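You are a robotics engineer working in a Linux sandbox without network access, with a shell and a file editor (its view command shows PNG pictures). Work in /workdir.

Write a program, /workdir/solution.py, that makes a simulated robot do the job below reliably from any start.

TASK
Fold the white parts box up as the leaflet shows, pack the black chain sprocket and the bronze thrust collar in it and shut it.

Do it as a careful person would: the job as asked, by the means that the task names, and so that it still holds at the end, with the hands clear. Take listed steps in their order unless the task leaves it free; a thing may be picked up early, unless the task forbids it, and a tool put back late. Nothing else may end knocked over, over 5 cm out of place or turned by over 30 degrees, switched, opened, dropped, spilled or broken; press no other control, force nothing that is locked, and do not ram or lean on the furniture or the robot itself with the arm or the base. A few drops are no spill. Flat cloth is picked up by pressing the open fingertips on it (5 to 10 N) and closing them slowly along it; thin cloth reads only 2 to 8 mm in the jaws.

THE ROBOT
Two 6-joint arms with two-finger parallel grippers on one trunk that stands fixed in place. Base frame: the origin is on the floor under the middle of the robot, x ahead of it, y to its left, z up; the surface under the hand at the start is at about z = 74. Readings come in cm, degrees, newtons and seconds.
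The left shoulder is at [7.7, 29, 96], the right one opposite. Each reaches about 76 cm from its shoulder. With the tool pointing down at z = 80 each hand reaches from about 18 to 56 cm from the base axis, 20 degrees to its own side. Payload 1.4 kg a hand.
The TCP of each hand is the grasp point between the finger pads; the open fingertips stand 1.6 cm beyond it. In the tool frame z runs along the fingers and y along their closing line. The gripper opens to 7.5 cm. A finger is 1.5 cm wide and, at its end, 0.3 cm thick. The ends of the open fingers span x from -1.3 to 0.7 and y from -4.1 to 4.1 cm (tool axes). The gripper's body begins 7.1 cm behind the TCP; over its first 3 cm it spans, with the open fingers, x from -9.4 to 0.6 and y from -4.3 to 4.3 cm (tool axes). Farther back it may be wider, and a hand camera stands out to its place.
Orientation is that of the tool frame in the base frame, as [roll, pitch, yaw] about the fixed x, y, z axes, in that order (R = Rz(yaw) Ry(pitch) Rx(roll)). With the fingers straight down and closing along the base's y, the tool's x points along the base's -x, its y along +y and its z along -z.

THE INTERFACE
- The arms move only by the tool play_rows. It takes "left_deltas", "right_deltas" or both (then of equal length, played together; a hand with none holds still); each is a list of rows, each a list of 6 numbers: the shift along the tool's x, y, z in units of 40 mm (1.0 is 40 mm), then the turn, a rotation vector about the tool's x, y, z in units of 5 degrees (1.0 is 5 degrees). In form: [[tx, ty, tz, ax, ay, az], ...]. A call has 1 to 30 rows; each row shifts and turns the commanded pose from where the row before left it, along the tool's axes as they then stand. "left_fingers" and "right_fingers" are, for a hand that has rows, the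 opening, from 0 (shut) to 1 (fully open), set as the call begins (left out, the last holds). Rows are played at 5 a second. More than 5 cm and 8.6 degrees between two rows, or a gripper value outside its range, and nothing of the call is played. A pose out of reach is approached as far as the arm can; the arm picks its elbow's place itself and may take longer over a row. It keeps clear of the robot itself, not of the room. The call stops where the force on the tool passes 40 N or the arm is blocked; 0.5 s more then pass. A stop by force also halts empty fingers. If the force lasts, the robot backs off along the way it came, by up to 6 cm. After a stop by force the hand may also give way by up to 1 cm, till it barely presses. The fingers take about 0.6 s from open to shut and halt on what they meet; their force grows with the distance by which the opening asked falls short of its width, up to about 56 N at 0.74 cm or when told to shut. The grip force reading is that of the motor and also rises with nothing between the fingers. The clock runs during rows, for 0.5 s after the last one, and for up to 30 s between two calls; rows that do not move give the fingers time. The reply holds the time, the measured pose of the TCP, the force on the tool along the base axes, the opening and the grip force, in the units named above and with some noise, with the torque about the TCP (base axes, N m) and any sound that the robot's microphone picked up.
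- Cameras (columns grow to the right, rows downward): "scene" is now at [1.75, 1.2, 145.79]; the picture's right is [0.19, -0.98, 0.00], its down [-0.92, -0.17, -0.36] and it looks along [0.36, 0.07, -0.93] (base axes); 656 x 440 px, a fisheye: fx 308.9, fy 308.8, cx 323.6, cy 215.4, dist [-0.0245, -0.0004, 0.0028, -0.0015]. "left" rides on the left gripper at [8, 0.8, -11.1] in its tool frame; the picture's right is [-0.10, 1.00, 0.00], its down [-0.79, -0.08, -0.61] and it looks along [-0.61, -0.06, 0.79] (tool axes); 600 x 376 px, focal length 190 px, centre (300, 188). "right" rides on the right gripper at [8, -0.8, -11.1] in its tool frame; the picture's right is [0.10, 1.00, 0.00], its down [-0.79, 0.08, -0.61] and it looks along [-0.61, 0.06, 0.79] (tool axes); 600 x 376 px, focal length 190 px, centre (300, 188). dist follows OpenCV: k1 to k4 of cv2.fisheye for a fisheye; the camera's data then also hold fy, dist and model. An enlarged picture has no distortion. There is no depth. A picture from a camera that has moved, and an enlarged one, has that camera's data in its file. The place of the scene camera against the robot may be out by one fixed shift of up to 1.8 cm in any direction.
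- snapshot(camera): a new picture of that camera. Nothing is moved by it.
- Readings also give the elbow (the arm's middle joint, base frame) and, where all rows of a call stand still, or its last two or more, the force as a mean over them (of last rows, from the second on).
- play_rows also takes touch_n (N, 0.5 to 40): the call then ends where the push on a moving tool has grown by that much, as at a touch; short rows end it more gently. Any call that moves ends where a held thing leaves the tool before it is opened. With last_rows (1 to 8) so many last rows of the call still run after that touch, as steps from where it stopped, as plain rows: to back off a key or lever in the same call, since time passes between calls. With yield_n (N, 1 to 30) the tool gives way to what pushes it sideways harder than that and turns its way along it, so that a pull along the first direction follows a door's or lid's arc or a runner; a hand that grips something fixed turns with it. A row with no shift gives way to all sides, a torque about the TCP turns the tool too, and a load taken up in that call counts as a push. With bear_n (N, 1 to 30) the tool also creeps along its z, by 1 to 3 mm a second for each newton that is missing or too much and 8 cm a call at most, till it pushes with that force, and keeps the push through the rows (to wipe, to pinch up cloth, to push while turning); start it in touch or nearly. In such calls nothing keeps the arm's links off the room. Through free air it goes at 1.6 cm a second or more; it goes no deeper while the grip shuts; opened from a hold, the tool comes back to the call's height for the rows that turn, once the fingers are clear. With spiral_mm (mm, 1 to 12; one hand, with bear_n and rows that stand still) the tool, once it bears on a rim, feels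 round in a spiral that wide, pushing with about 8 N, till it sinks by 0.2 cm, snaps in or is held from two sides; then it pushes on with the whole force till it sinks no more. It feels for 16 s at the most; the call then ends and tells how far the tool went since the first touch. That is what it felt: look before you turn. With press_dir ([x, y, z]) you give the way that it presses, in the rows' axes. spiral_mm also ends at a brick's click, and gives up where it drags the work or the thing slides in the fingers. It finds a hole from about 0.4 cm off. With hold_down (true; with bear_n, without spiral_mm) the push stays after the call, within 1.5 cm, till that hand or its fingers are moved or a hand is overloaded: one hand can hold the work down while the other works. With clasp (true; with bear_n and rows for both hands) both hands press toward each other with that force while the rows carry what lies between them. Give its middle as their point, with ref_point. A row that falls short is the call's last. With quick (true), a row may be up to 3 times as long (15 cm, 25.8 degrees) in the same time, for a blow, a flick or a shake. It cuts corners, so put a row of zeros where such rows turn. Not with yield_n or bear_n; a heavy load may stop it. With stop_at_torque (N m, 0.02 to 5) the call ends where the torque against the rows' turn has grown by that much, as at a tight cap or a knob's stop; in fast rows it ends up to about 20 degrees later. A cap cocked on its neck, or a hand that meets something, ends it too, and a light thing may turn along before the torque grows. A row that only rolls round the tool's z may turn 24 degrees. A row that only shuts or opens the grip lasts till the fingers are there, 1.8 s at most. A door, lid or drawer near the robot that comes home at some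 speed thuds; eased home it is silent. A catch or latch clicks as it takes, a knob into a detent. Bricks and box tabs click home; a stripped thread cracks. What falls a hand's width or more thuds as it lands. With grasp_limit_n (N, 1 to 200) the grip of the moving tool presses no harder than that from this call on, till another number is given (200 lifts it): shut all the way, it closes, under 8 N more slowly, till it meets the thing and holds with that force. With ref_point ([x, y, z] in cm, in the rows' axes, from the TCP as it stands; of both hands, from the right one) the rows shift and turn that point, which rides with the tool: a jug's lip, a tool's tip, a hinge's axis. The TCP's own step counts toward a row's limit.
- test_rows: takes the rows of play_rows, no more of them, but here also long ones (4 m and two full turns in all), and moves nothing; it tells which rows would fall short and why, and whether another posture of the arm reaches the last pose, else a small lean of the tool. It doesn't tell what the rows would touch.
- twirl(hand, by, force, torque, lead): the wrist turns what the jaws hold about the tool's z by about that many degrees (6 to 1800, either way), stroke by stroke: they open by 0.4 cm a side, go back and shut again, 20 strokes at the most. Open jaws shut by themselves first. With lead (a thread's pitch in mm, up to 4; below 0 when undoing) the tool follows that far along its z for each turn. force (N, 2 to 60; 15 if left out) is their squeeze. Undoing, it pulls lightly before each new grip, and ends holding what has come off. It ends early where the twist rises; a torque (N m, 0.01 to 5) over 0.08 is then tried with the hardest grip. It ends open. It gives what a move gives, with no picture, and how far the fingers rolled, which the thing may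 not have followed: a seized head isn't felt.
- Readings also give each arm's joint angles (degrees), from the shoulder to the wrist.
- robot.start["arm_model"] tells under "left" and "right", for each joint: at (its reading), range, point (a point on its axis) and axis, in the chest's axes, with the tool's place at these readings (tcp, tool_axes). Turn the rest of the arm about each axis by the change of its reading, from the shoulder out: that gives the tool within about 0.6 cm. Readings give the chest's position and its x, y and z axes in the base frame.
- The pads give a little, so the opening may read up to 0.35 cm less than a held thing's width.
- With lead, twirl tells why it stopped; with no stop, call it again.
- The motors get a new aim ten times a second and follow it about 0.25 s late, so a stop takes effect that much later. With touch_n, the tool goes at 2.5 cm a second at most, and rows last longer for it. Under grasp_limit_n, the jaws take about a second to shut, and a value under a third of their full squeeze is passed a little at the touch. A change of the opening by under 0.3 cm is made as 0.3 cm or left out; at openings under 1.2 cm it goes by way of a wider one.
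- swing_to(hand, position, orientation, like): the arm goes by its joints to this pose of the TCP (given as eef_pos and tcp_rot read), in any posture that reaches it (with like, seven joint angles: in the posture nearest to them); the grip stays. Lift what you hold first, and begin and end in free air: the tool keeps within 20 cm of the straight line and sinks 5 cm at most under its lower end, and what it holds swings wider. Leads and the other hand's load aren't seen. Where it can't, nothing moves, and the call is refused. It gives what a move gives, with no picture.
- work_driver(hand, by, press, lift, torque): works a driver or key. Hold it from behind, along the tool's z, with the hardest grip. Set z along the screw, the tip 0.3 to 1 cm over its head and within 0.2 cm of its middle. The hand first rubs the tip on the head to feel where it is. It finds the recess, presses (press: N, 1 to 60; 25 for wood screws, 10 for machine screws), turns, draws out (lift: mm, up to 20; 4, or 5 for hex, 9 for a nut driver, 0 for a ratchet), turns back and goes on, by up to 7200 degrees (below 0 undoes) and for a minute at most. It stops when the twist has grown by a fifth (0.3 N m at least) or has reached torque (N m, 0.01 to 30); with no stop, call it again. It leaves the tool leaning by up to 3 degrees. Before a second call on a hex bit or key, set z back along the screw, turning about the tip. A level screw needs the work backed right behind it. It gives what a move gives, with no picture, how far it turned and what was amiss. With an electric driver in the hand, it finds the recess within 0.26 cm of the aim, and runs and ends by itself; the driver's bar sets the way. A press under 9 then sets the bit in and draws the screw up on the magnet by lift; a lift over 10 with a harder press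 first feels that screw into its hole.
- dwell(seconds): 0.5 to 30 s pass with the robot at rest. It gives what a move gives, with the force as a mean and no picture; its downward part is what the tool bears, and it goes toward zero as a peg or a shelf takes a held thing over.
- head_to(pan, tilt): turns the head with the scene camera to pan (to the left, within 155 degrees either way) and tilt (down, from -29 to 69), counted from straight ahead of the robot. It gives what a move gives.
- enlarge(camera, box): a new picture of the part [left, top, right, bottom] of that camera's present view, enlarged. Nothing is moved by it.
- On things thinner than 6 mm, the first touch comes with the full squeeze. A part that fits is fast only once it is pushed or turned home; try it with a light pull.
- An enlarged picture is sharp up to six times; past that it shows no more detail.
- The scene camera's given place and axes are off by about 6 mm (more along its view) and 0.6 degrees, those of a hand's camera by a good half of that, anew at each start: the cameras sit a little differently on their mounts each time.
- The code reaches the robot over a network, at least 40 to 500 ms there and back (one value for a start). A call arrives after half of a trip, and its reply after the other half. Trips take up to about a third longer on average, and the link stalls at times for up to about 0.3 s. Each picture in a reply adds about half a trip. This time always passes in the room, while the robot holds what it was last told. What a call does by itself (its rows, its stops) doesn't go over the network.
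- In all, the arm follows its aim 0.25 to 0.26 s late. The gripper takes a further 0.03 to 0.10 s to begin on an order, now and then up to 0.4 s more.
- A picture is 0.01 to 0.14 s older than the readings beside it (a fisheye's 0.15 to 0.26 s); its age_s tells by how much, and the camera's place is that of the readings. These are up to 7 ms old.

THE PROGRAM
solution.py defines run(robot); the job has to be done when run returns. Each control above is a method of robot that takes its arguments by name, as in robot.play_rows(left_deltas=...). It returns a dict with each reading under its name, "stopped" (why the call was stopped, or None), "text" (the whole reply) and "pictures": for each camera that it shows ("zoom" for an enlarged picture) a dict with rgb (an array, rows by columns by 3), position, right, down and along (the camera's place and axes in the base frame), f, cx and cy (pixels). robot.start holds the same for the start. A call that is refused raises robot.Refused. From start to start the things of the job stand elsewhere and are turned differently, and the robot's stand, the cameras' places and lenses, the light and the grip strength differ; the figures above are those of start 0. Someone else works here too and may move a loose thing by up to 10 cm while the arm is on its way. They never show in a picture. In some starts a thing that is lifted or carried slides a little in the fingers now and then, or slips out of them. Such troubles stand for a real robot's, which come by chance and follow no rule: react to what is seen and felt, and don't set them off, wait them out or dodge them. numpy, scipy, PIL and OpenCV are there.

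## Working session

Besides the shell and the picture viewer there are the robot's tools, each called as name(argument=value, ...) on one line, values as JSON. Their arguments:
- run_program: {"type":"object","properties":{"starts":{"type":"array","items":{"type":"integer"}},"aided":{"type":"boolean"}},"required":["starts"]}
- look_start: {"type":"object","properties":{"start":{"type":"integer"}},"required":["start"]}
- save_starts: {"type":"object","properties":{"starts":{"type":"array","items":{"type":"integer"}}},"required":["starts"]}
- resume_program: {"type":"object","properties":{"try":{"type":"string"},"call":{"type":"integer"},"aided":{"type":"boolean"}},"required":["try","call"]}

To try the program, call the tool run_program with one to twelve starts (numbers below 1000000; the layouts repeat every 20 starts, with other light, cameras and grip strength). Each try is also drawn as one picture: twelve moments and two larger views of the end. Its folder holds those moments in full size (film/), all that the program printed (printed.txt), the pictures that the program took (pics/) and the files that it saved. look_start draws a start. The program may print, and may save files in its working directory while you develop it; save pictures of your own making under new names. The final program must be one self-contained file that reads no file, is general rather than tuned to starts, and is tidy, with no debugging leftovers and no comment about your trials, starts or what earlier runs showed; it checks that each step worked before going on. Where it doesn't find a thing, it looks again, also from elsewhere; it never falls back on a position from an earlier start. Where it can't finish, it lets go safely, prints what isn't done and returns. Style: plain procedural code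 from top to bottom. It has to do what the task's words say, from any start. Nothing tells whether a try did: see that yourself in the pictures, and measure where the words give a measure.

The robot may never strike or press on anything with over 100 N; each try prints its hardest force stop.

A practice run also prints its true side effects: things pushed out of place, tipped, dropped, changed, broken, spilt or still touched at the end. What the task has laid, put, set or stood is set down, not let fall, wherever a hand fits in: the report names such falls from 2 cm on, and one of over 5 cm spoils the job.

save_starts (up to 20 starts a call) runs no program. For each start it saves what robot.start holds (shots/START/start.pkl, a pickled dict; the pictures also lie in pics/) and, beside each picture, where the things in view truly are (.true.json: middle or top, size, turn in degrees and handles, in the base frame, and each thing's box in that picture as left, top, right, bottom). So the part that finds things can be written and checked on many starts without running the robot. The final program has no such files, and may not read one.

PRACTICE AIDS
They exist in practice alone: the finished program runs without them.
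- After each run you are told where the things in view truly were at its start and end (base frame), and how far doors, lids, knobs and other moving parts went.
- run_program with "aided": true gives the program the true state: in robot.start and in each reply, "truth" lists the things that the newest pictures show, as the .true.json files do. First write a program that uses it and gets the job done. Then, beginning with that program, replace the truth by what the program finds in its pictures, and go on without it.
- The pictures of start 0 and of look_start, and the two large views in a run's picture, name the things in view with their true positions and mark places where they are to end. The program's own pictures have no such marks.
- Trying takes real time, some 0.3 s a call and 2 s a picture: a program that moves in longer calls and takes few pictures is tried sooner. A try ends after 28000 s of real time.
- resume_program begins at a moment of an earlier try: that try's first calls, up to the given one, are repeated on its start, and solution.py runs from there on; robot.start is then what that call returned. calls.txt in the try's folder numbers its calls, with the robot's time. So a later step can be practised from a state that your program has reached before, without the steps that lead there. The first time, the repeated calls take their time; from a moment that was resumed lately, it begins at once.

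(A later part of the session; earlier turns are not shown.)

```bash
cd /workdir; cat src/d_vision.py src/e_plan.py
```

```text
# ---------------------------------------------------------------- seeing the box

def make_view(name, picture):
    """A picture, its camera's data and the state of the arms as it was taken."""
    red, green, blue = np.moveaxis(picture["rgb"].astype(np.float32), 2, 0)
    return SimpleNamespace(
        name=name, rgb=picture["rgb"], dist=picture.get("dist"),
        white=cv2.GaussianBlur(np.maximum(np.minimum(green, blue) - 0.5 * red, 0), (0, 0), 0.6),
        f=np.array([picture["f"], picture.get("fy", picture["f"])]),
        centre=np.array([picture["cx"], picture["cy"]]) - 0.5,
        p=np.array(picture["position"], float),
        R=Rotation.from_matrix(np.array([picture[k] for k in ("right", "down", "along")]).T).as_matrix(),
        arms={arm.hand: (arm.q, arm.sent - arm.q, arm.opening) for arm in S.arms.values()})


def link_angles(arm, q, pull, x):
    """Where the links truly are when the motors read q and are pulled that far further."""
    return q + x[MOUNT[arm.hand]][:6] + sag(arm, q) - BACKLASH * np.clip(pull, -0.03, 0.03)


def turning(axes, pivots):
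    """Twists (turn, then shift of the origin) of rotations about these lines."""
    return np.c_[axes, np.cross(pivots, axes)]


def shifting(axes):
    return np.c_[0 * axes, axes]


def camera_pose(view, x):
    """The camera's true place and axes, and how each entry of the estimate would move it."""
    twists, mount = np.zeros((len(x), 6)), x[MOUNT[view.name]][-6:]
    if view.name == "scene":
        eye, axes, frame = view.p + mount[:3], matrix(mount[3:]) @ view.R, np.eye(3)
        twists[PLAY] = np.r_[shifting(frame) * 5, turning(frame, eye) * 0.05]
    else:
        arm, (q, pull, _) = S.arms[view.name], view.arms[view.name]
        _, _, p, R = forward(arm, q)
        points, joint_axes, tcp, frame = forward(arm, link_angles(arm, q, pull, x) + x[PLAY])
        eye = tcp + frame @ ((view.p - p) @ R + mount[:3])
        axes = frame @ matrix(mount[3:]) @ R.T @ view.R
        twists[PLAY] = twists[MOUNT[view.name]][:6] = turning(joint_axes, points)
    twists[MOUNT[view.name]][-6:] = np.r_[shifting(frame.T), turning(frame.T, eye)]
    return eye, axes, twists


def project(view, eye, axes, points):
    x, y, z = np.moveaxis((points - eye) @ axes, -1, 0)
    if view.dist is None:
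        scale = 1 / np.maximum(z, 0.1)
    else:
        r = np.maximum(np.hypot(x, y), 1e-9)
        t = np.arctan2(r, z)
        scale = t * np.polyval([*view.dist[::-1], 1], t * t) / r
    return np.stack([x * scale, y * scale], -1) * view.f + view.centre


def sample(image, pixels):
    return map_coordinates(image, [pixels[..., 1], pixels[..., 0]], order=1, mode="nearest")


def in_plain_view(view, x, eye, points, pixels):
    """Which points lie in the picture and are hidden by neither arm."""
    height, width = view.white.shape
    free = np.all((pixels > 4) & (pixels < [width - 5, height - 5]), -1) & ~behind_fingers(view, pixels)
    rays = (points - eye) / norm(points - eye)[..., None]
    for hand, (q, pull, opening) in view.arms.items():
        if hand != view.name:
            centres, radii = balls(S.arms[hand], link_angles(S.arms[hand], q, pull, x), opening)
            along = np.clip(rays @ (centres - eye).T, 0, norm(points - eye)[..., None])
            free &= np.all(norm(centres - eye) ** 2 - along ** 2 > (radii + 0.8) ** 2, -1)
    return free


def behind_fingers(view, pixels):
    """Which pixels of a hand's camera its own gripper may fill."""
    rows, across = pixels[..., 1], abs(pixels[..., 0] - 300)
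    if view.name == "scene":
        return np.zeros(rows.shape, bool)
    half_width = np.interp(rows, [150, 200, 240, 275, 376], [12, 38, 70, 125, 135])
    opening = view.arms[view.name][2]
    between = (rows < 238) & (across < 6.3 * opening - 8)
    return (rows > 150) & (across < half_width + 9 * opening) & ~between


def panels_on_rays(frames, eye, points, margin):
    """Whether another panel lies before, or behind, each rim point as seen from the eye."""
    before, behind = np.zeros((2, len(points)), bool)
    for k, (R, t) in enumerate(zip(*frames[:2])):
        start, rays = (eye - t) @ R, (points - eye) @ R
        reach = -start[2] / np.where(abs(rays[:, 2]) < 1e-6, 1e-6, rays[:, 2])
        outline = np.array(PANELS[NAMES[k]][3])
        sides = np.roll(outline, -1, axis=0) - outline
        outward = sides[:, ::-1] * [1, -1] / norm(sides)[:, None]
        beyond = (start + rays * reach[:, None])[:, :2] @ outward.T - (outline * outward).sum(1)
        hit = (beyond.max(1) < margin) & (EDGE_PANEL != k) & (reach > 0)
        before |= hit & (reach < 1)
        behind |= hit & (reach >= 1)
    return before, behind


def edges_in_view(view, x, doubtful=()):
    """The rims that should show as steps from white to dark, but for those that doubtful creases move."""
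    frames, (eye, axes, twists) = panel_frames(x), camera_pose(view, x)
    R = frames[0][EDGE_PANEL]
    points = np.einsum("nij,nj->ni", R, EDGE) + frames[1][EDGE_PANEL]
    outward, to_eye = np.einsum("nij,nj->ni", R, EDGE_OUT), (eye - points) / norm(eye - points)[:, None]
    face = R[:, :, 2] * np.sign(np.where(EDGE_FOLDED, (to_eye * R[:, :, 2]).sum(1), EDGE[:, 2]))[:, None]
    face_on, cut_on = (to_eye * face).sum(1), (to_eye * outward).sum(1)
    darkward = outward * face_on[:, None] - face * cut_on[:, None]
    rounded = points + 1.1 * HALF_CARD * darkward * (EDGE_FOLDED / norm(darkward))[:, None]
    pixels = project(view, eye, axes, points)
    slopes = np.stack([project(view, eye, axes, points + 0.01 * e) - pixels for e in np.eye(3)], -1) * 100
    along = np.einsum("nij,nj->ni", slopes, np.cross(face, outward))
    across = along[:, ::-1] * [1, -1] / (norm(along)[:, None] + 1e-9)
    across *= np.sign(np.einsum("ni,nij,nj->n", across, slopes, darkward))[:, None]
    gradient = np.einsum("ni,nij->nj", across, slopes)
    cut_width = -2 * HALF_CARD * (gradient * face).sum(1)
    beside = 2.5 * gradient / (norm(gradient)[:, None] ** 2 + 1e-9)
    hidden = panels_on_rays(frames, eye, rounded, 0.15)[0]
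    covered, backed = panels_on_rays(frames, eye, rounded + beside, 0.15)
    white = (face_on > 0.15) | panels_on_rays(frames, eye, points - beside, -0.15)[1]
    on_table = eye[0] + to_eye[:, 0] * (eye[2] - TABLE) / -np.maximum(to_eye[:, 2], 0.01) > S.table_edge + 2
    clear = ~hidden & ~covered & ~MOVES[:, [NAMES.index(name) for name in doubtful]].any(1)[EDGE_PANEL]
    lit = ~EDGE_FOLDED | (face[:, 2] > 0.5) | (points[:, 2] > TABLE + 5.4)
    outline = clear & (face_on > 0.15) & ~backed & on_table & lit
    seen = (outline | clear & white & (cut_width > 1.5) & ~EDGE_FOLDED) & ((points - eye) @ axes[:, 2] > 2)
    seen &= in_plain_view(view, x, eye, points, pixels)
    box = np.zeros_like(twists)
    box[:2], box[2:17] = shifting(np.eye(3)[:2]), turning(*frames[2:])
    wrench = np.c_[np.cross(points, gradient), gradient]
    jacobian = wrench @ (box - twists).T
    jacobian[:, CREASES] *= MOVES[EDGE_PANEL, 1:]
    return SimpleNamespace(seen=seen, outline=outline, points=points, outward=outward, pixels=pixels,
                           across=across, jacobian=jacobian)


def find_steps(view, pixels, across, reach):
    """The offset and height of the best step from white to dark within reach of each pixel."""
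    half = max(2, int(reach / 2))
    offsets = np.arange(-2 * reach - half, 2 * reach + half + 1) * 0.5
    line, along = pixels[:, None] + across[:, None] * offsets[:, None], across[:, None, ::-1] * [1, -1]
    profiles = np.mean([sample(view.white, line + k * along) for k in (-2, 0, 2)], 0)
    kernel = np.r_[np.ones(half), 0, -np.ones(half)] / half
    steps = np.lib.stride_tricks.sliding_window_view(profiles, len(kernel), axis=1) @ kernel
    offsets = offsets[half:-half]
    best = np.clip((steps * (1 - 0.3 * (offsets / reach) ** 2)).argmax(1), 1, len(offsets) - 2)
    low, peak, high = (steps[np.arange(len(best)), best + k] for k in (-1, 0, 1))
    return offsets[best] + np.clip(0.25 * (low - high) / np.minimum(low - 2 * peak + high, -1e-6), -0.5, 0.5), peak


def fit(view, x, prior, covariance, reaches, doubtful=()):
    """Moves the estimate x until the edges lie on the picture's. Also tells which of them do."""
    trust = np.linalg.inv(covariance)
    for reach in reaches:
        edges = edges_in_view(view, x, doubtful)
        offset, height = find_steps(view, edges.pixels, edges.across, reach)
        found = edges.seen & (height > max(8, 0.3 * np.percentile(np.r_[0, height[edges.seen]], 80)))
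        J, change = edges.jacobian, np.zeros(len(x))
        for scale in np.maximum(0.5, reach * 0.5 * 0.7 ** np.arange(5)):
            weight = 0.15 * found / (1 + ((offset - J @ change) / scale) ** 2) ** 2 / scale ** 2
            information = (J.T * weight) @ J + trust
            change = np.linalg.solve(information, (J.T * weight) @ offset + trust @ (prior - x))
        x = x + change
    return x, np.linalg.inv(information), edges.seen, found & (abs(offset - J @ change) < 1)


def start_estimate(x, y, yaw):
    hand = np.r_[np.radians([2, 2, 2, 2.5, 2.5, 2.5]), 0.35, 0.3, 0.4, np.radians([0.4] * 3)]
    S.x = np.r_[x, y, yaw, np.zeros(50)]
    S.cov = np.diag(np.r_[2, 2, 0.05, [0.002] * 14, hand, hand, [1.2] * 3, [0.012] * 3, [1] * 6] ** 2)


def loosen(slots, spread):
    """Makes the estimate that much less sure of these entries."""
    S.cov[slots, slots] += np.diag(np.broadcast_to(np.square(spread), np.shape(S.x[slots])))


def fingertip_pixel(view, expected):
    """The apex of the dark finger that points up the picture near this pixel, or None."""
    corner = np.round(expected).astype(int) - 16
    patch = view.rgb[corner[1]:corner[1] + 36, corner[0]:corner[0] + 33, 0].astype(np.float32)
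    patch = cv2.GaussianBlur(cv2.resize(patch, None, fx=4, fy=4, interpolation=cv2.INTER_CUBIC), (0, 0), 2)
    finger, ground = np.percentile(patch[-8:], 10), np.median(patch)
    labels = cv2.connectedComponents((patch < (finger + ground) / 2).astype(np.uint8))[1]
    rows, columns = np.nonzero(labels == labels[-1, patch[-1].argmin()])
    if ground < 1.6 * finger or rows.min() < 4 or np.sum(rows == rows.min() + 12) > 28:
        return None
    return corner + (np.array([columns[rows < rows.min() + 5].mean(), rows.min() - 0.5]) - 1.5) / 4


def fit_fingertips(view):
    """Places a hand's camera against its own fingertips."""
    arm, slots = S.arms[view.name], np.r_[MOUNT[view.name]][6:]
    _, _, p, R = forward(arm, link_angles(arm, *view.arms[arm.hand][:2], S.x) + S.x[PLAY])
    for side in (-1, 1):
        tip = p + R @ (APEX * [1, side, 1] + [0, side * arm.opening / 2, 0])
        expected, *moved = [project(view, *camera_pose(view, x)[:2], tip)
                            for x in [S.x, *(S.x + 1e-4 * np.eye(len(S.x))[slots])]]
        found = fingertip_pixel(view, expected)
        if found is not None:
            J = np.zeros((2, len(S.x)))
            J[:, slots] = (moved - expected).T / 1e-4
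            gain = S.cov @ J.T @ np.linalg.inv(J @ S.cov @ J.T + 0.4 ** 2 * np.eye(2))
            S.x, S.cov = S.x + gain @ (found - expected), S.cov - gain @ J @ S.cov


APEX = np.array([0.6, 0.15, 1.6])


def search_pose(view, x, shift, turn, step, doubtful=()):
    """Tries the box in all places this near to x; gives the one where its outline shows best."""
    edges, (eye, axes, _) = edges_in_view(view, x, doubtful), camera_pose(view, x)
    chosen = np.nonzero(edges.outline & ((EDGE_PANEL > 0) | (step < 0.6)))[0][::2]
    rim = edges.points[chosen] - [*x[:2], 0]
    outward = edges.outward[chosen] * np.where(EDGE_PANEL[chosen] > 0, 0.8 * step, 0.24)[:, None]
    rows, columns = np.indices(view.white.shape)
    light = np.pad(np.log(view.white + 5), 1, constant_values=np.nan)
    light[1:-1, 1:-1][behind_fingers(view, np.stack([columns, rows], -1))] = np.nan
    steps = np.arange(-(shift // step), shift // step + 1) * step
    places = np.stack(np.meshgrid(steps, steps, [0]), -1).reshape(-1, 1, 3)
    best, pose = -np.inf, x[POSE]
    for yaw in np.arange(-(turn // (3 * step)), turn // (3 * step) + 1) * 3 * step:
        sides = []
        for side in (-1.3, 1):
            points = (rim + side * outward) @ spin(2, np.radians(yaw)).T + places + [*x[:2], 0]
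            pixels = np.clip(project(view, eye, axes, points) + 1.5, 0, np.array(light.shape[::-1]) - 1).astype(int)
            sides.append(light[pixels[..., 1], pixels[..., 0]])
        score = np.nansum(np.clip(sides[0] - sides[1], -0.2, 0.4) - 0.1, 1) - 0.05 * norm(places[:, 0])
        if score.max() - 0.01 * abs(yaw) > best:
            best, pose = score.max() - 0.01 * abs(yaw), x[POSE] + places[score.argmax(), 0] + [0, 0, np.radians(yaw)]
    return np.r_[pose, x[3:]]


def search_angle(view, x, name, low, high):
    """Tries a crease at all angles in this range; gives the one where the edges show best."""
    trials, heights = np.tile(x, (int((high - low) / 3) + 1, 1)), []
    trials[:, SLOT[name]] = np.radians(np.linspace(low, high, len(trials)))
    for trial in trials:
        edges = edges_in_view(view, trial)
        offset, height = find_steps(view, edges.pixels[edges.seen], edges.across[edges.seen], 3)
        heights.append(height * np.exp(-(offset / 2.5) ** 2))
    full = 0.7 * np.percentile(np.concatenate(heights + [[15]]), 90)
    scores = [np.sum(np.clip(height / full, 0, 1) - 0.4) for height in heights]
    return trials[np.argmax(scores - 1.5 * abs(trials - x).sum(1))]


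def forget(slots, spread):
    S.cov[slots] = S.cov[:, slots] = 0
    loosen(slots, spread)


def match(view, creases, cov, roughly):
    """A new estimate that suits the picture, with the share of the edges that it finds."""
    x, prior, cov = S.x.copy(), S.x.copy(), cov.copy()
    if roughly:
        x = fit(view, search_pose(view, x, 6, 9, 0.75), prior, cov, (16, 12))[0]
    elif cov[0, 0] > 0.5:
        x = search_pose(view, x, min(5, 2 * cov[0, 0] ** 0.5), 100 * cov[2, 2] ** 0.5, 0.5, creases)
    x = fit(view, x, prior, cov, (9, 5, 3), creases)[0]
    for name, (low, high) in creases.items():
        x, slot = search_angle(view, x, name, low, high), SLOT[name]
        prior[slot] = x[slot]
        cov[slot] = cov[:, slot] = 0
        cov[slot, slot] = 0.01
    x, cov, seen, good = fit(view, x, prior, cov, (4, 3, 2))
    return SimpleNamespace(x=x, cov=cov, good=good, share=good.sum() / max(seen.sum(), 50))


def see(view, creases, roughly=False):
    """Updates the estimate from a picture; creases gives ranges for those whose angles are in doubt."""
    S.x[PLAY] = 0
    forget(PLAY, np.radians([0.1, 0.1, 0.1, 0.25, 0.25, 0.25]))
    loosen(CREASES, 0.02 * (S.x[CREASES] > 0.1))
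    best = match(view, creases, S.cov, roughly)
    if best.share < 0.8:
        loosen(POSE, [1.5, 1.5, 0.07])
        best = max(best, match(view, creases, S.cov, roughly), key=lambda found: found.share)
    if best.share < (0.55 if angle("front") > 45 else 0.68):
        return False
    S.x, S.cov, S.good, S.share = best.x, best.cov, best.good, best.share
    return True


# ---------------------------------------------------------------- placing the box within the arms' reach

def room_gap(points):
    """Distance from the robot's own base plate, from the leaflet and from the higher bench at the table's end."""
    x, y, z = np.moveaxis(points, -1, 0)
    plate = np.stack([x - 17, z - 86.5], -1)
    plate = norm(np.maximum(plate, 0)) + np.minimum(plate.max(-1), 0)
    along, behind, up = np.moveaxis((points - S.leaflet.foot) @ S.leaflet.axes, -1, 0)
    leaflet = np.max([-behind, abs(along) - S.leaflet.half_width, up - 32], 0) - 0.7
    return np.min([plate, leaflet, np.max([S.table_edge + 26 - x, y - S.table_end - 3, z - 100], 0)], 0)


def parts_gap(points):
    """Distance from the parts that lie on the table."""
    gaps = [norm(points - [*part.place, TABLE]) - 2.8 for part in S.parts if not part.packed]
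    return np.min(gaps + [np.full(points.shape[:-1], 99)], 0)


def blank_rims(boxes):
    """Points along the blank's edges with the box in each of these places."""
    turns, shifts = panel_frames(np.r_[0, 0, 0, S.x[3:]])[:2]
    rim = (np.einsum("nij,nj->ni", turns[EDGE_PANEL], EDGE) + shifts[EDGE_PANEL])[::8]
    return (spin(2, boxes[:, None, 2]) @ rim[..., None])[..., 0] + np.c_[boxes[:, :2], 0 * boxes[:, 0]][:, None]


def margins(way, boxes):
    """How easily (1 is enough) the arms take a way's poses with the box in each of these places."""
    turn, shift = spin(2, boxes[:, None, 2]), np.c_[boxes[:, :2], np.full(len(boxes), TABLE)][:, None]
    aims = []
    for arm, poses, _ in way.poses:
        points, R = map(np.array, zip(*poses))
        aims.append(aims_for(arm, (turn @ points[..., None])[..., 0] + shift, turn @ R))
    margin = np.min([slack(arm, q).min(1) / 4 for (arm, _, _), q in zip(way.poses, aims)], 0)
    for group in np.array_split(np.nonzero(margin > 0)[0], len(boxes) // 100 + 1):
        if not len(group):
            continue
        bodies = [balls(arm, q[group], opening) for (arm, _, opening), q in zip(way.poses, aims)]
        gaps = [(np.minimum(room_gap(centres), parts_gap(centres)) - radii).min((1, 2)) for centres, radii in bodies]
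        if len(bodies) == 2:
            (a, radii), (b, _) = bodies
            gaps.append((norm(a[:, :, :, None] - b[:, :, None]) - radii[:, None] - radii).min((1, 2, 3)) - 4.5)
        margin[group] = np.minimum(margin[group], np.min(gaps, 0))
    return margin


def blank_margins(boxes):
    """How well (1 is enough) the blank lies on the table and clear of other things in these places."""
    points = blank_rims(boxes)
    height = points[..., 2] - TABLE
    under_plate = np.where(height < 4, 5, 1) * (points[..., 0] < 25)
    gaps = np.minimum(room_gap(points + under_plate[..., None] * [1, 0, 0]), parts_gap(points) - 1.2 - 0.9 * height)
    spine = spin(2, boxes[:, None, 2])[..., :2, :2] @ np.array(mirrored([(6, -14), (6, 24)]))[..., None]
    on_table = spine[..., 0] + boxes[:, None, :2] - [S.table_edge, S.table_end]
    return np.minimum(gaps.min(1), on_table.min((1, 2)))


SLIP = 0.2  # how much farther pressing fingertips go than the blank under them


def walls_up():
    return [s for s in (-1, 1) if angle(("side", s)) > 60]


def ways_to_shift():
    """Holds for moving the box: on a side wall or, while there is none, on its floor."""
    holds = [(np.array([s * 8, 0, 3.2]), pointing(heading)) for s in walls_up() for heading in (90, 270)]
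    holds = holds or [(np.array([0, 0, 0.3]), pointing(heading)) for heading in (0, 90, 180, 270)]
    return [SimpleNamespace(arm=arm, hold=(point, R), ready=(np.r_[point[:2], 9], R),
                            poses=[(arm, [(point, R), (np.r_[point[:2], 9], R)], 6)])
            for arm in S.arms.values() for point, R in holds]


def drag(way, goal):
    """Slides the flat blank there under the open fingertips."""
    shift, press = np.r_[goal[:2] - S.x[:2], 0], 9
    touch_down(way.arm, way.hold, press)
    way.arm.force = 0.6 * press * shift / max(norm(shift), 3) - [0, 0, press]
    S.x[POSE] += (1 + SLIP) * shift
    move(way.arm, [way.hold])
    move(way.arm, [way.hold], force=[0, 0, -press], rows=2)
    move(way.arm, [(way.hold[0] + [0, 0, 0.3], way.hold[1])], force=[0, 0, 0], rows=2)
    S.x[POSE] -= SLIP * shift
    forget(POSE, [2.2, 2.2, 0.1])


def carry(way, goal):
    """Slides and turns the box there by a side wall."""
    move(way.arm, [way.hold], opening=5)
    move(way.arm, [way.hold], opening=0, rows=4, grasp_limit_n=45)
    if way.arm.opening > 1:
        raise Failed("the side wall isn't in the fingers")
    S.x[POSE] = goal
    move(way.arm, [way.hold], turn_speed=20)
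    move(way.arm, [way.hold], opening=4, rows=2)
    forget(POSE, [1.2, 1.2, 0.07])


def station(ways):
    """The best of these ways to do a step, after moving the box to where there is a good one."""
    for attempt in range(6):
        here = S.x[None, POSE]
        ease = [margins(way, here)[0] for way in ways]
        if min(max(ease), blank_margins(here)[0] + 1.5) > (1, 0.7, 0.5)[min(attempt, 2)]:
            return ways[np.argmax(ease)]
        yaws = S.x[2] + np.radians(np.arange(-48, 49, 8) if walls_up() else 0)
        boxes = np.stack(np.meshgrid(np.arange(26, 47, 1.5), np.arange(-12, 36, 3.0), yaws), -1).reshape(-1, 3)
        boxes = boxes[(blank_margins(boxes) > 0.7) & (blank_margins((boxes + here) / 2) > min(0, *blank_margins(here)))]
        holds = ways_to_shift()
        ends = boxes + (0 if walls_up() else SLIP) * (boxes - here)
        reach = np.array([np.minimum(margins(hold, ends), margins(hold, here)) for hold in holds])
        suited = reach.max(0) > 0.7
        score = 100 * suited - 0.025 * norm(boxes[:, :2] - here[:, :2]) - abs(boxes[:, 2] - here[:, 2])
        for step, weight in zip([ways] + S.next_steps, (1, 0.5, 0.5, 0.5, 0.5)):
            ease = np.max([margins(way, boxes[suited]) for way in step], 0)
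            score[suited] += weight * np.clip(ease, -10 * (step is ways), 2.5)
            suited[suited] = ease > 1.5
        hold = holds[reach[:, score.argmax()].argmax()]
        travel(hold.arm, *hold.ready, OPEN)
        look(hold.arm)
        (carry if walls_up() else drag)(hold, boxes[score.argmax()])
        move(hold.arm, [hold.ready])
        look(hold.arm)
    raise Failed("the box can't be brought within reach")


def arrive(ways):
    """The way to do a step, with its hand over its place and the box seen from there."""
    for _ in range(3):
        last = S.way if S.doubt and any(way is S.way for way in ways) else None
        S.way = way = last or station(ways)
        travel(way.arm, *way.ready, OPEN)
        look(way.arm)
        if margins(way, S.x[None, POSE])[0] > 0.45:
            return way
    raise Failed("the box doesn't stay within reach")
```

```bash
cd /workdir; cat src/f_look.py src/g_fold.py
```

```text
# ---------------------------------------------------------------- looking about

HEAD_POSES = ((10, 62), (-10, 55), (30, 68))  # pan and tilt


def picture(camera):
    return make_view(camera, S.robot.snapshot(camera=camera)["pictures"][camera])


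def overview(pan, tilt):
    """A picture of the table from the head, with both arms out of the way."""
    for arm in S.arms.values():
        park(arm)
    read(S.robot.head_to(pan=pan, tilt=tilt))
    return picture("scene")


def from_above(view, xs, ys, height=0):
    """The picture's colours on a level grid over the table, the grid, and where it is in view."""
    points = np.stack(np.meshgrid(xs, ys, TABLE + height, indexing="ij"), -1)[:, :, 0]
    eye, axes, _ = camera_pose(view, S.x)
    pixels = project(view, eye, axes, points)
    colours = cv2.remap(view.rgb, pixels.astype(np.float32), None, cv2.INTER_LINEAR) + 5.0
    return colours, points[..., :2], in_plain_view(view, S.x, eye, points, pixels)


def largest(mask):
    mask = cv2.morphologyEx(mask.astype(np.uint8), cv2.MORPH_OPEN, np.ones((3, 3)))
    _, labels, stats, _ = cv2.connectedComponentsWithStats(mask, connectivity=4)
    if len(stats) < 2:
        raise Failed("the table and the leaflet aren't seen")
    return labels == 1 + stats[1:, cv2.CC_STAT_AREA].argmax()


def survey(view):
    """Finds the table's near and right edges and the leaflet's foot, by their tints beside the blank's."""
    colours, grid, _ = from_above(view, np.arange(8, 85, 0.5), np.arange(-55, 65, 0.5))
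    warmth = colours[..., 0] / colours[..., 2]
    warmth /= np.median(warmth[norm(grid - S.x[:2]) < 7])
    wood = largest(warmth > 1.3)
    S.table_edge = np.percentile(grid[wood.argmax(0), 0, 0][wood.sum(0) > 40], 30)
    S.table_end = np.median(grid[0, wood.argmax(1), 1][wood.sum(1) > 40])
    hull = cv2.convexHull(grid[largest((warmth < 0.87) & (grid[..., 0] > S.table_edge + 10))].astype(np.float32))
    corners = cv2.approxPolyDP(hull, 1.2, True)[:, 0]
    sides = np.roll(corners, -1, axis=0) - corners
    k = np.argmin(sides[:, 1] + corners[:, 0] + sides[:, 0] / 2)
    S.leaflet = SimpleNamespace(foot=np.r_[corners[k] + sides[k] / 2, TABLE], half_width=norm(sides[k]) / 2 + 2,
                                axes=spin(2, np.arctan2(sides[k, 1], sides[k, 0])) @ spin(0, np.radians(-20)))


def find_discs(view, xs, ys):
    """The places of round, dark things of the parts' size on the table, the plainest first."""
    colours, grid, free = from_above(view, xs, ys, 0.5)
    light = np.log(colours)
    across, along = np.meshgrid(*[np.arange(-4.5, 4.6, xs[1] - xs[0])] * 2)
    radius, sector = np.hypot(across, along), np.arctan2(across, along) // (np.pi / 4) % 8

    def mean(image, zone):
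        return cv2.filter2D(image, -1, zone / zone.sum(), borderType=cv2.BORDER_REPLICATE)

    inside = [mean(light, (abs(radius - 1.9) < 0.6) & (sector == k)) for k in range(8)]
    around = [mean(light, (abs(radius - 3.4) < 0.6) & (sector == k)) for k in range(8)]
    contrast = np.sort(np.minimum(np.subtract(around, inside), 1), 0)
    score = (contrast[:2].mean(0) + contrast.mean(0)).max(-1) / 2 * (mean(free * 1.0, radius < 3.2) > 0.9)
    places = []
    while score.max() > 0.22 and len(places) < 3:
        best = grid.reshape(-1, 2)[score.argmax()]
        weight = np.maximum(score - 0.8 * score.max(), 0) * (norm(grid - best) < 2)
        places.append((grid * weight[..., None]).sum((0, 1)) / weight.sum())
        score[norm(grid - best) < 5] = 0
    return places


def find_box(shift, turn):
    """Finds the box from the head, up to so many cm and degrees from where it is thought to be."""
    for pan, tilt in HEAD_POSES:
        view, before = overview(pan, tilt), S.x.copy()
        S.x = search_pose(view, S.x, shift, turn, 1.4, S.doubt)
        forget(POSE, [2, 2, 0.08])
        if see(view, S.doubt):
            S.doubt, S.way = {name: (angle(name) - 15, angle(name) + 15) for name in S.doubt}, None
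            return view
        S.x = before
    raise Failed("the box isn't found")


def find_parts():
    """Finds the parts that aren't in the box yet from the head."""
    loose = [part for part in S.parts if not part.packed]
    for pan, tilt in HEAD_POSES:
        places = find_discs(overview(pan, tilt), np.arange(S.table_edge, 75, 0.4), np.arange(S.table_end, 55, 0.4))
        places = [place for place in places if room_gap(np.r_[place, TABLE]) > 1 and norm(place - S.x[:2]) > 9]
        if len(places) >= len(loose):
            for part, place in zip(loose, sorted(places[:len(loose)], key=lambda place: place[1])):
                part.place = place
            return
    raise Failed("a part isn't found")


def look(arm):
    """Finds the box and the angles of the creases in doubt in a new picture of this hand's camera."""
    if not see(picture(arm.hand), S.doubt):
        raise Failed("the box isn't seen")
    S.doubt = {}


def calibrate(arm):
    """Learns how a hand and its camera are off their readings, by looking at the blank in several ways."""
    side, found = -arm.sign, 0
    middle = np.array([31, side * np.clip(side * S.x[1], -2, 28), TABLE + 10])
    for shift, turn, lean, towards in (([0, 3, 3], 0, 0, 0), ([3, 6, 0], -70, 15, 180), ([-1, 0, 0], 15, 20, 90),
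                                       ([-2, 5, -2], -80, 15, 0)):
        glide(arm, aims_for(arm, middle + np.multiply(shift, [1, side, 1]),
                            pointing(180 + side * turn, lean, side * towards)), opening=OPEN)
        view = picture(arm.hand)
        fit_fingertips(view)
        found += see(view, {}, roughly=found < 2)
    park(arm)
    if found < 2:
        raise Failed(f"the {arm.hand} hand's camera doesn't make out the blank")


def get_ready(robot):
    """Finds the things on the table and calibrates both hands."""
    S.robot, S.arms = robot, {hand: make_arm(robot.start, hand) for hand in HANDS}
    S.safe_height, S.next_steps, S.doubt, S.way, S.heard = 8, [], {}, None, ""
    S.table_edge, S.table_end, S.leaflet = 10, -100, SimpleNamespace(foot=0, axes=np.eye(3), half_width=0)
    read(robot.start)
    start_estimate(38, 15, 0)
    for arm in S.arms.values():
        swing(arm, parked(arm, 0))
    survey(find_box(22, 180))
    S.parts = [SimpleNamespace(place=None, packed=False) for _ in range(2)]
    find_parts()
    for arm in S.arms.values():
        calibrate(arm)


# ---------------------------------------------------------------- folding flaps that lie on the table

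KEPT = 0.59  # the share of a bend that a crease keeps when it has been held for some seconds
HOLD_ROWS = 22
MOST_LEAN = 42
PINCH_LEAN = -12


def arc(start, end, step=5.5):
    return np.linspace(start, end, int(abs(end - start) / step) + 2)


def expect(name, degrees):
    """Notes about where a crease should now rest, and that the box may have shifted."""
    S.x[SLOT[name]] = np.radians(degrees)
    loosen(POSE, [0.75, 0.75, 0.03])


def leaning(work, lean):
    """The tool with its fingers closing across the crease and its top leaning inwards."""
    return pointing(work.heading, lean, np.degrees(np.arctan2(-work.out[1], -work.out[0])))


def slope(work, degrees):
    return work.out * np.cos(np.radians(degrees)) + [0, 0, np.sin(np.radians(degrees))]


def pinned(work, inside, lean, opening, up=0):
    """The pose with the inner fingertip on the card, that far inside the crease."""
    point = work.origin - inside * work.out + [0, 0, 2 * HALF_CARD + up]
    return point + slope(work, lean) * opening / 2, leaning(work, lean)


def on_flap(work, radius, degrees):
    """The pose with the fingers along the flap."""
    return work.origin + [0, 0, HALF_CARD] + radius * slope(work, degrees), leaning(work, degrees - 90)


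def ways_to_fold(name, low_only=False):
    """Each hand and heading that might work across this flap's crease."""
    _, at, out, outline = PANELS[name]
    ways, out = [], np.array([*out, 0.0])
    for arm in S.arms.values():
        for heading in (90, 270) if out[0] else (0, 180):
            work = SimpleNamespace(arm=arm, name=name, heading=heading, out=out,
                                   origin=np.array([*at, 0]) + [0, 22 * (name[0] == "wing"), 0] + 3.2 * (name == "flap") * pointing(heading)[:, 0],
                                   length=((np.array(outline) - at) @ out[:2]).max())
            poses = [pinned(work, 1, -7, OPEN), pinned(work, 2, -3, OPEN, 10), pinned(work, 1, MOST_LEAN, 6.5)]
            if not low_only:
                poses += [on_flap(work, r, 90 + PINCH_LEAN) for r in (2, 8)] + [pinned(work, 4.4, 32, 1.5)]
                poses += [on_flap(work, 2.5, 90 + MOST_LEAN), round_edge(work, 22)[0]]
            work.poses, work.ready = [(arm, poses, 6)], poses[1]
            ways.append(work)
    return ways


def pin(work, inside, lean, force):
    """Sets the open fingers across the flap and presses the inner one on the card."""
    move(work.arm, [pinned(work, inside, lean, OPEN, up) for up in (6, 1)], opening=OPEN)
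    move(work.arm, [pinned(work, inside, lean, OPEN)], speed=2, force=[0, 0, -force], rows=6)


def prise(work):
    """Pins the blank with one fingertip and levers a low flap up by its edge with the other."""
    arm, start = work.arm, angle(work.name)
    reach = work.length * np.cos(np.radians(start))
    inside, lean = OPEN - 0.55 - reach, np.interp(start, [0, 15], [-5, -1])
    pin(work, inside, lean, 23)
    move(arm, [pinned(work, inside, lean, OPEN - 0.55)], rows=4, opening=0, grasp_limit_n=10)
    gap = max(arm.opening, work.length + 0.5)
    inside = gap - reach
    move(arm, [pinned(work, inside, 4, gap - 0.1)], turn_speed=5)
    poses = [pinned(work, inside, x, gap - x / 60) for x in arc(4, MOST_LEAN)]
    move(arm, poses, force=[0, 0, -19])
    move(arm, poses[-1:], force=[0, 0, -14], rows=HOLD_ROWS)
    move(arm, [pinned(work, inside, 36, OPEN)], opening=OPEN, force=[0, 0, -4], rows=3)
    move(arm, [pinned(work, inside, 15, OPEN, 4)], force=[0, 0, 0])
    expect(work.name, 25)


def round_edge(work, degrees):
    """The pose with the fingers round the edge of a flap at this angle, their opening and their depth."""
    R, edge = leaning(work, PINCH_LEAN), on_flap(work, work.length, degrees)[0]
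    depth = np.clip(edge[2] - 1, 1, 2.3)
    gap = depth * np.tan(np.radians(90 + PINCH_LEAN - degrees)) + 0.4
    return (edge + depth * R[:, 2] - slope(work, PINCH_LEAN) * gap / 2, R), gap + 2, depth


def bend(work, top):
    """Pinches a raised flap by its edge and bends it that far. Tells whether the fingers got hold of it."""
    (tips, R), opening, depth = round_edge(work, angle(work.name))
    arm, radius = work.arm, work.length - depth
    move(arm, [(tips - (depth + 2) * R[:, 2], R), (tips, R)], opening=opening)
    move(arm, [(tips, R)], opening=0, rows=4, grasp_limit_n=20)
    if arm.opening > 1:
        move(arm, [(tips, R)], opening=opening, rows=2)
        move(arm, [(tips - (depth + 2) * R[:, 2], R)])
        return False
    move(arm, [on_flap(work, radius, x) for x in arc(90 + PINCH_LEAN, top)], force=[0, 0, -4], opening=0, grasp_limit_n=45)
    move(arm, [on_flap(work, radius, top)], rows=HOLD_ROWS)
    move(arm, [on_flap(work, radius, x) for x in arc(top, 90 + PINCH_LEAN)], force=[0, 0, 0])
    move(arm, [on_flap(work, radius, 90 + PINCH_LEAN)], opening=4, rows=2)
    move(arm, [on_flap(work, work.length + 1, 90 + PINCH_LEAN)])
    expect(work.name, KEPT * top)
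    return True


def press_over(work, top):
    """Pins the blank with one fingertip, closes the other over a standing flap and holds it bent."""
    arm = work.arm
    inside = min(OPEN - 0.8 - work.length * np.cos(np.radians(angle(work.name))), 4.5)
    pin(work, inside, 0, 16)
    for degrees, lean, rows in ((90, 15, 3), (122, 32, 3), (top, 32, 30), (122, 32, 3), (70, 10, 3)):
        a, b = np.radians([degrees, lean])
        gap = inside * np.cos(b) + work.length * np.cos(a - b)
        if degrees > 90 + lean:
            gap = (inside * np.sin(a) + HALF_CARD * (1 + np.cos(a))) / np.sin(a - b)
        move(arm, [pinned(work, inside, lean, gap)], opening=gap - 0.2, rows=rows, grasp_limit_n=30)
    move(arm, [pinned(work, inside, 10, gap, 0.5), pinned(work, inside, 0, gap, 6)], force=[0, 0, 0])
    expect(work.name, KEPT * top)


def fold_flap(ways, least):
    """Raises a flap off the table and overbends it until it stays at no less than this angle."""
    name, top, too_low = ways[0].name, None, 22
    for _ in range(12):
        work = arrive(ways)
        start = angle(name)
        if start > least:
            return
        S.doubt = {name: (0, 120)}
        if start < too_low:
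            prise(work)
        elif start < 56:
            too_low = too_low if bend(work, min((least + 10) / KEPT, 90 + MOST_LEAN)) else start + 3
        else:
            top = min(top + (least + 5 - start) / KEPT if top else (least + 5) / KEPT, 172)
            press_over(work, top)
    raise Failed(f"the {name} won't stay up")
```

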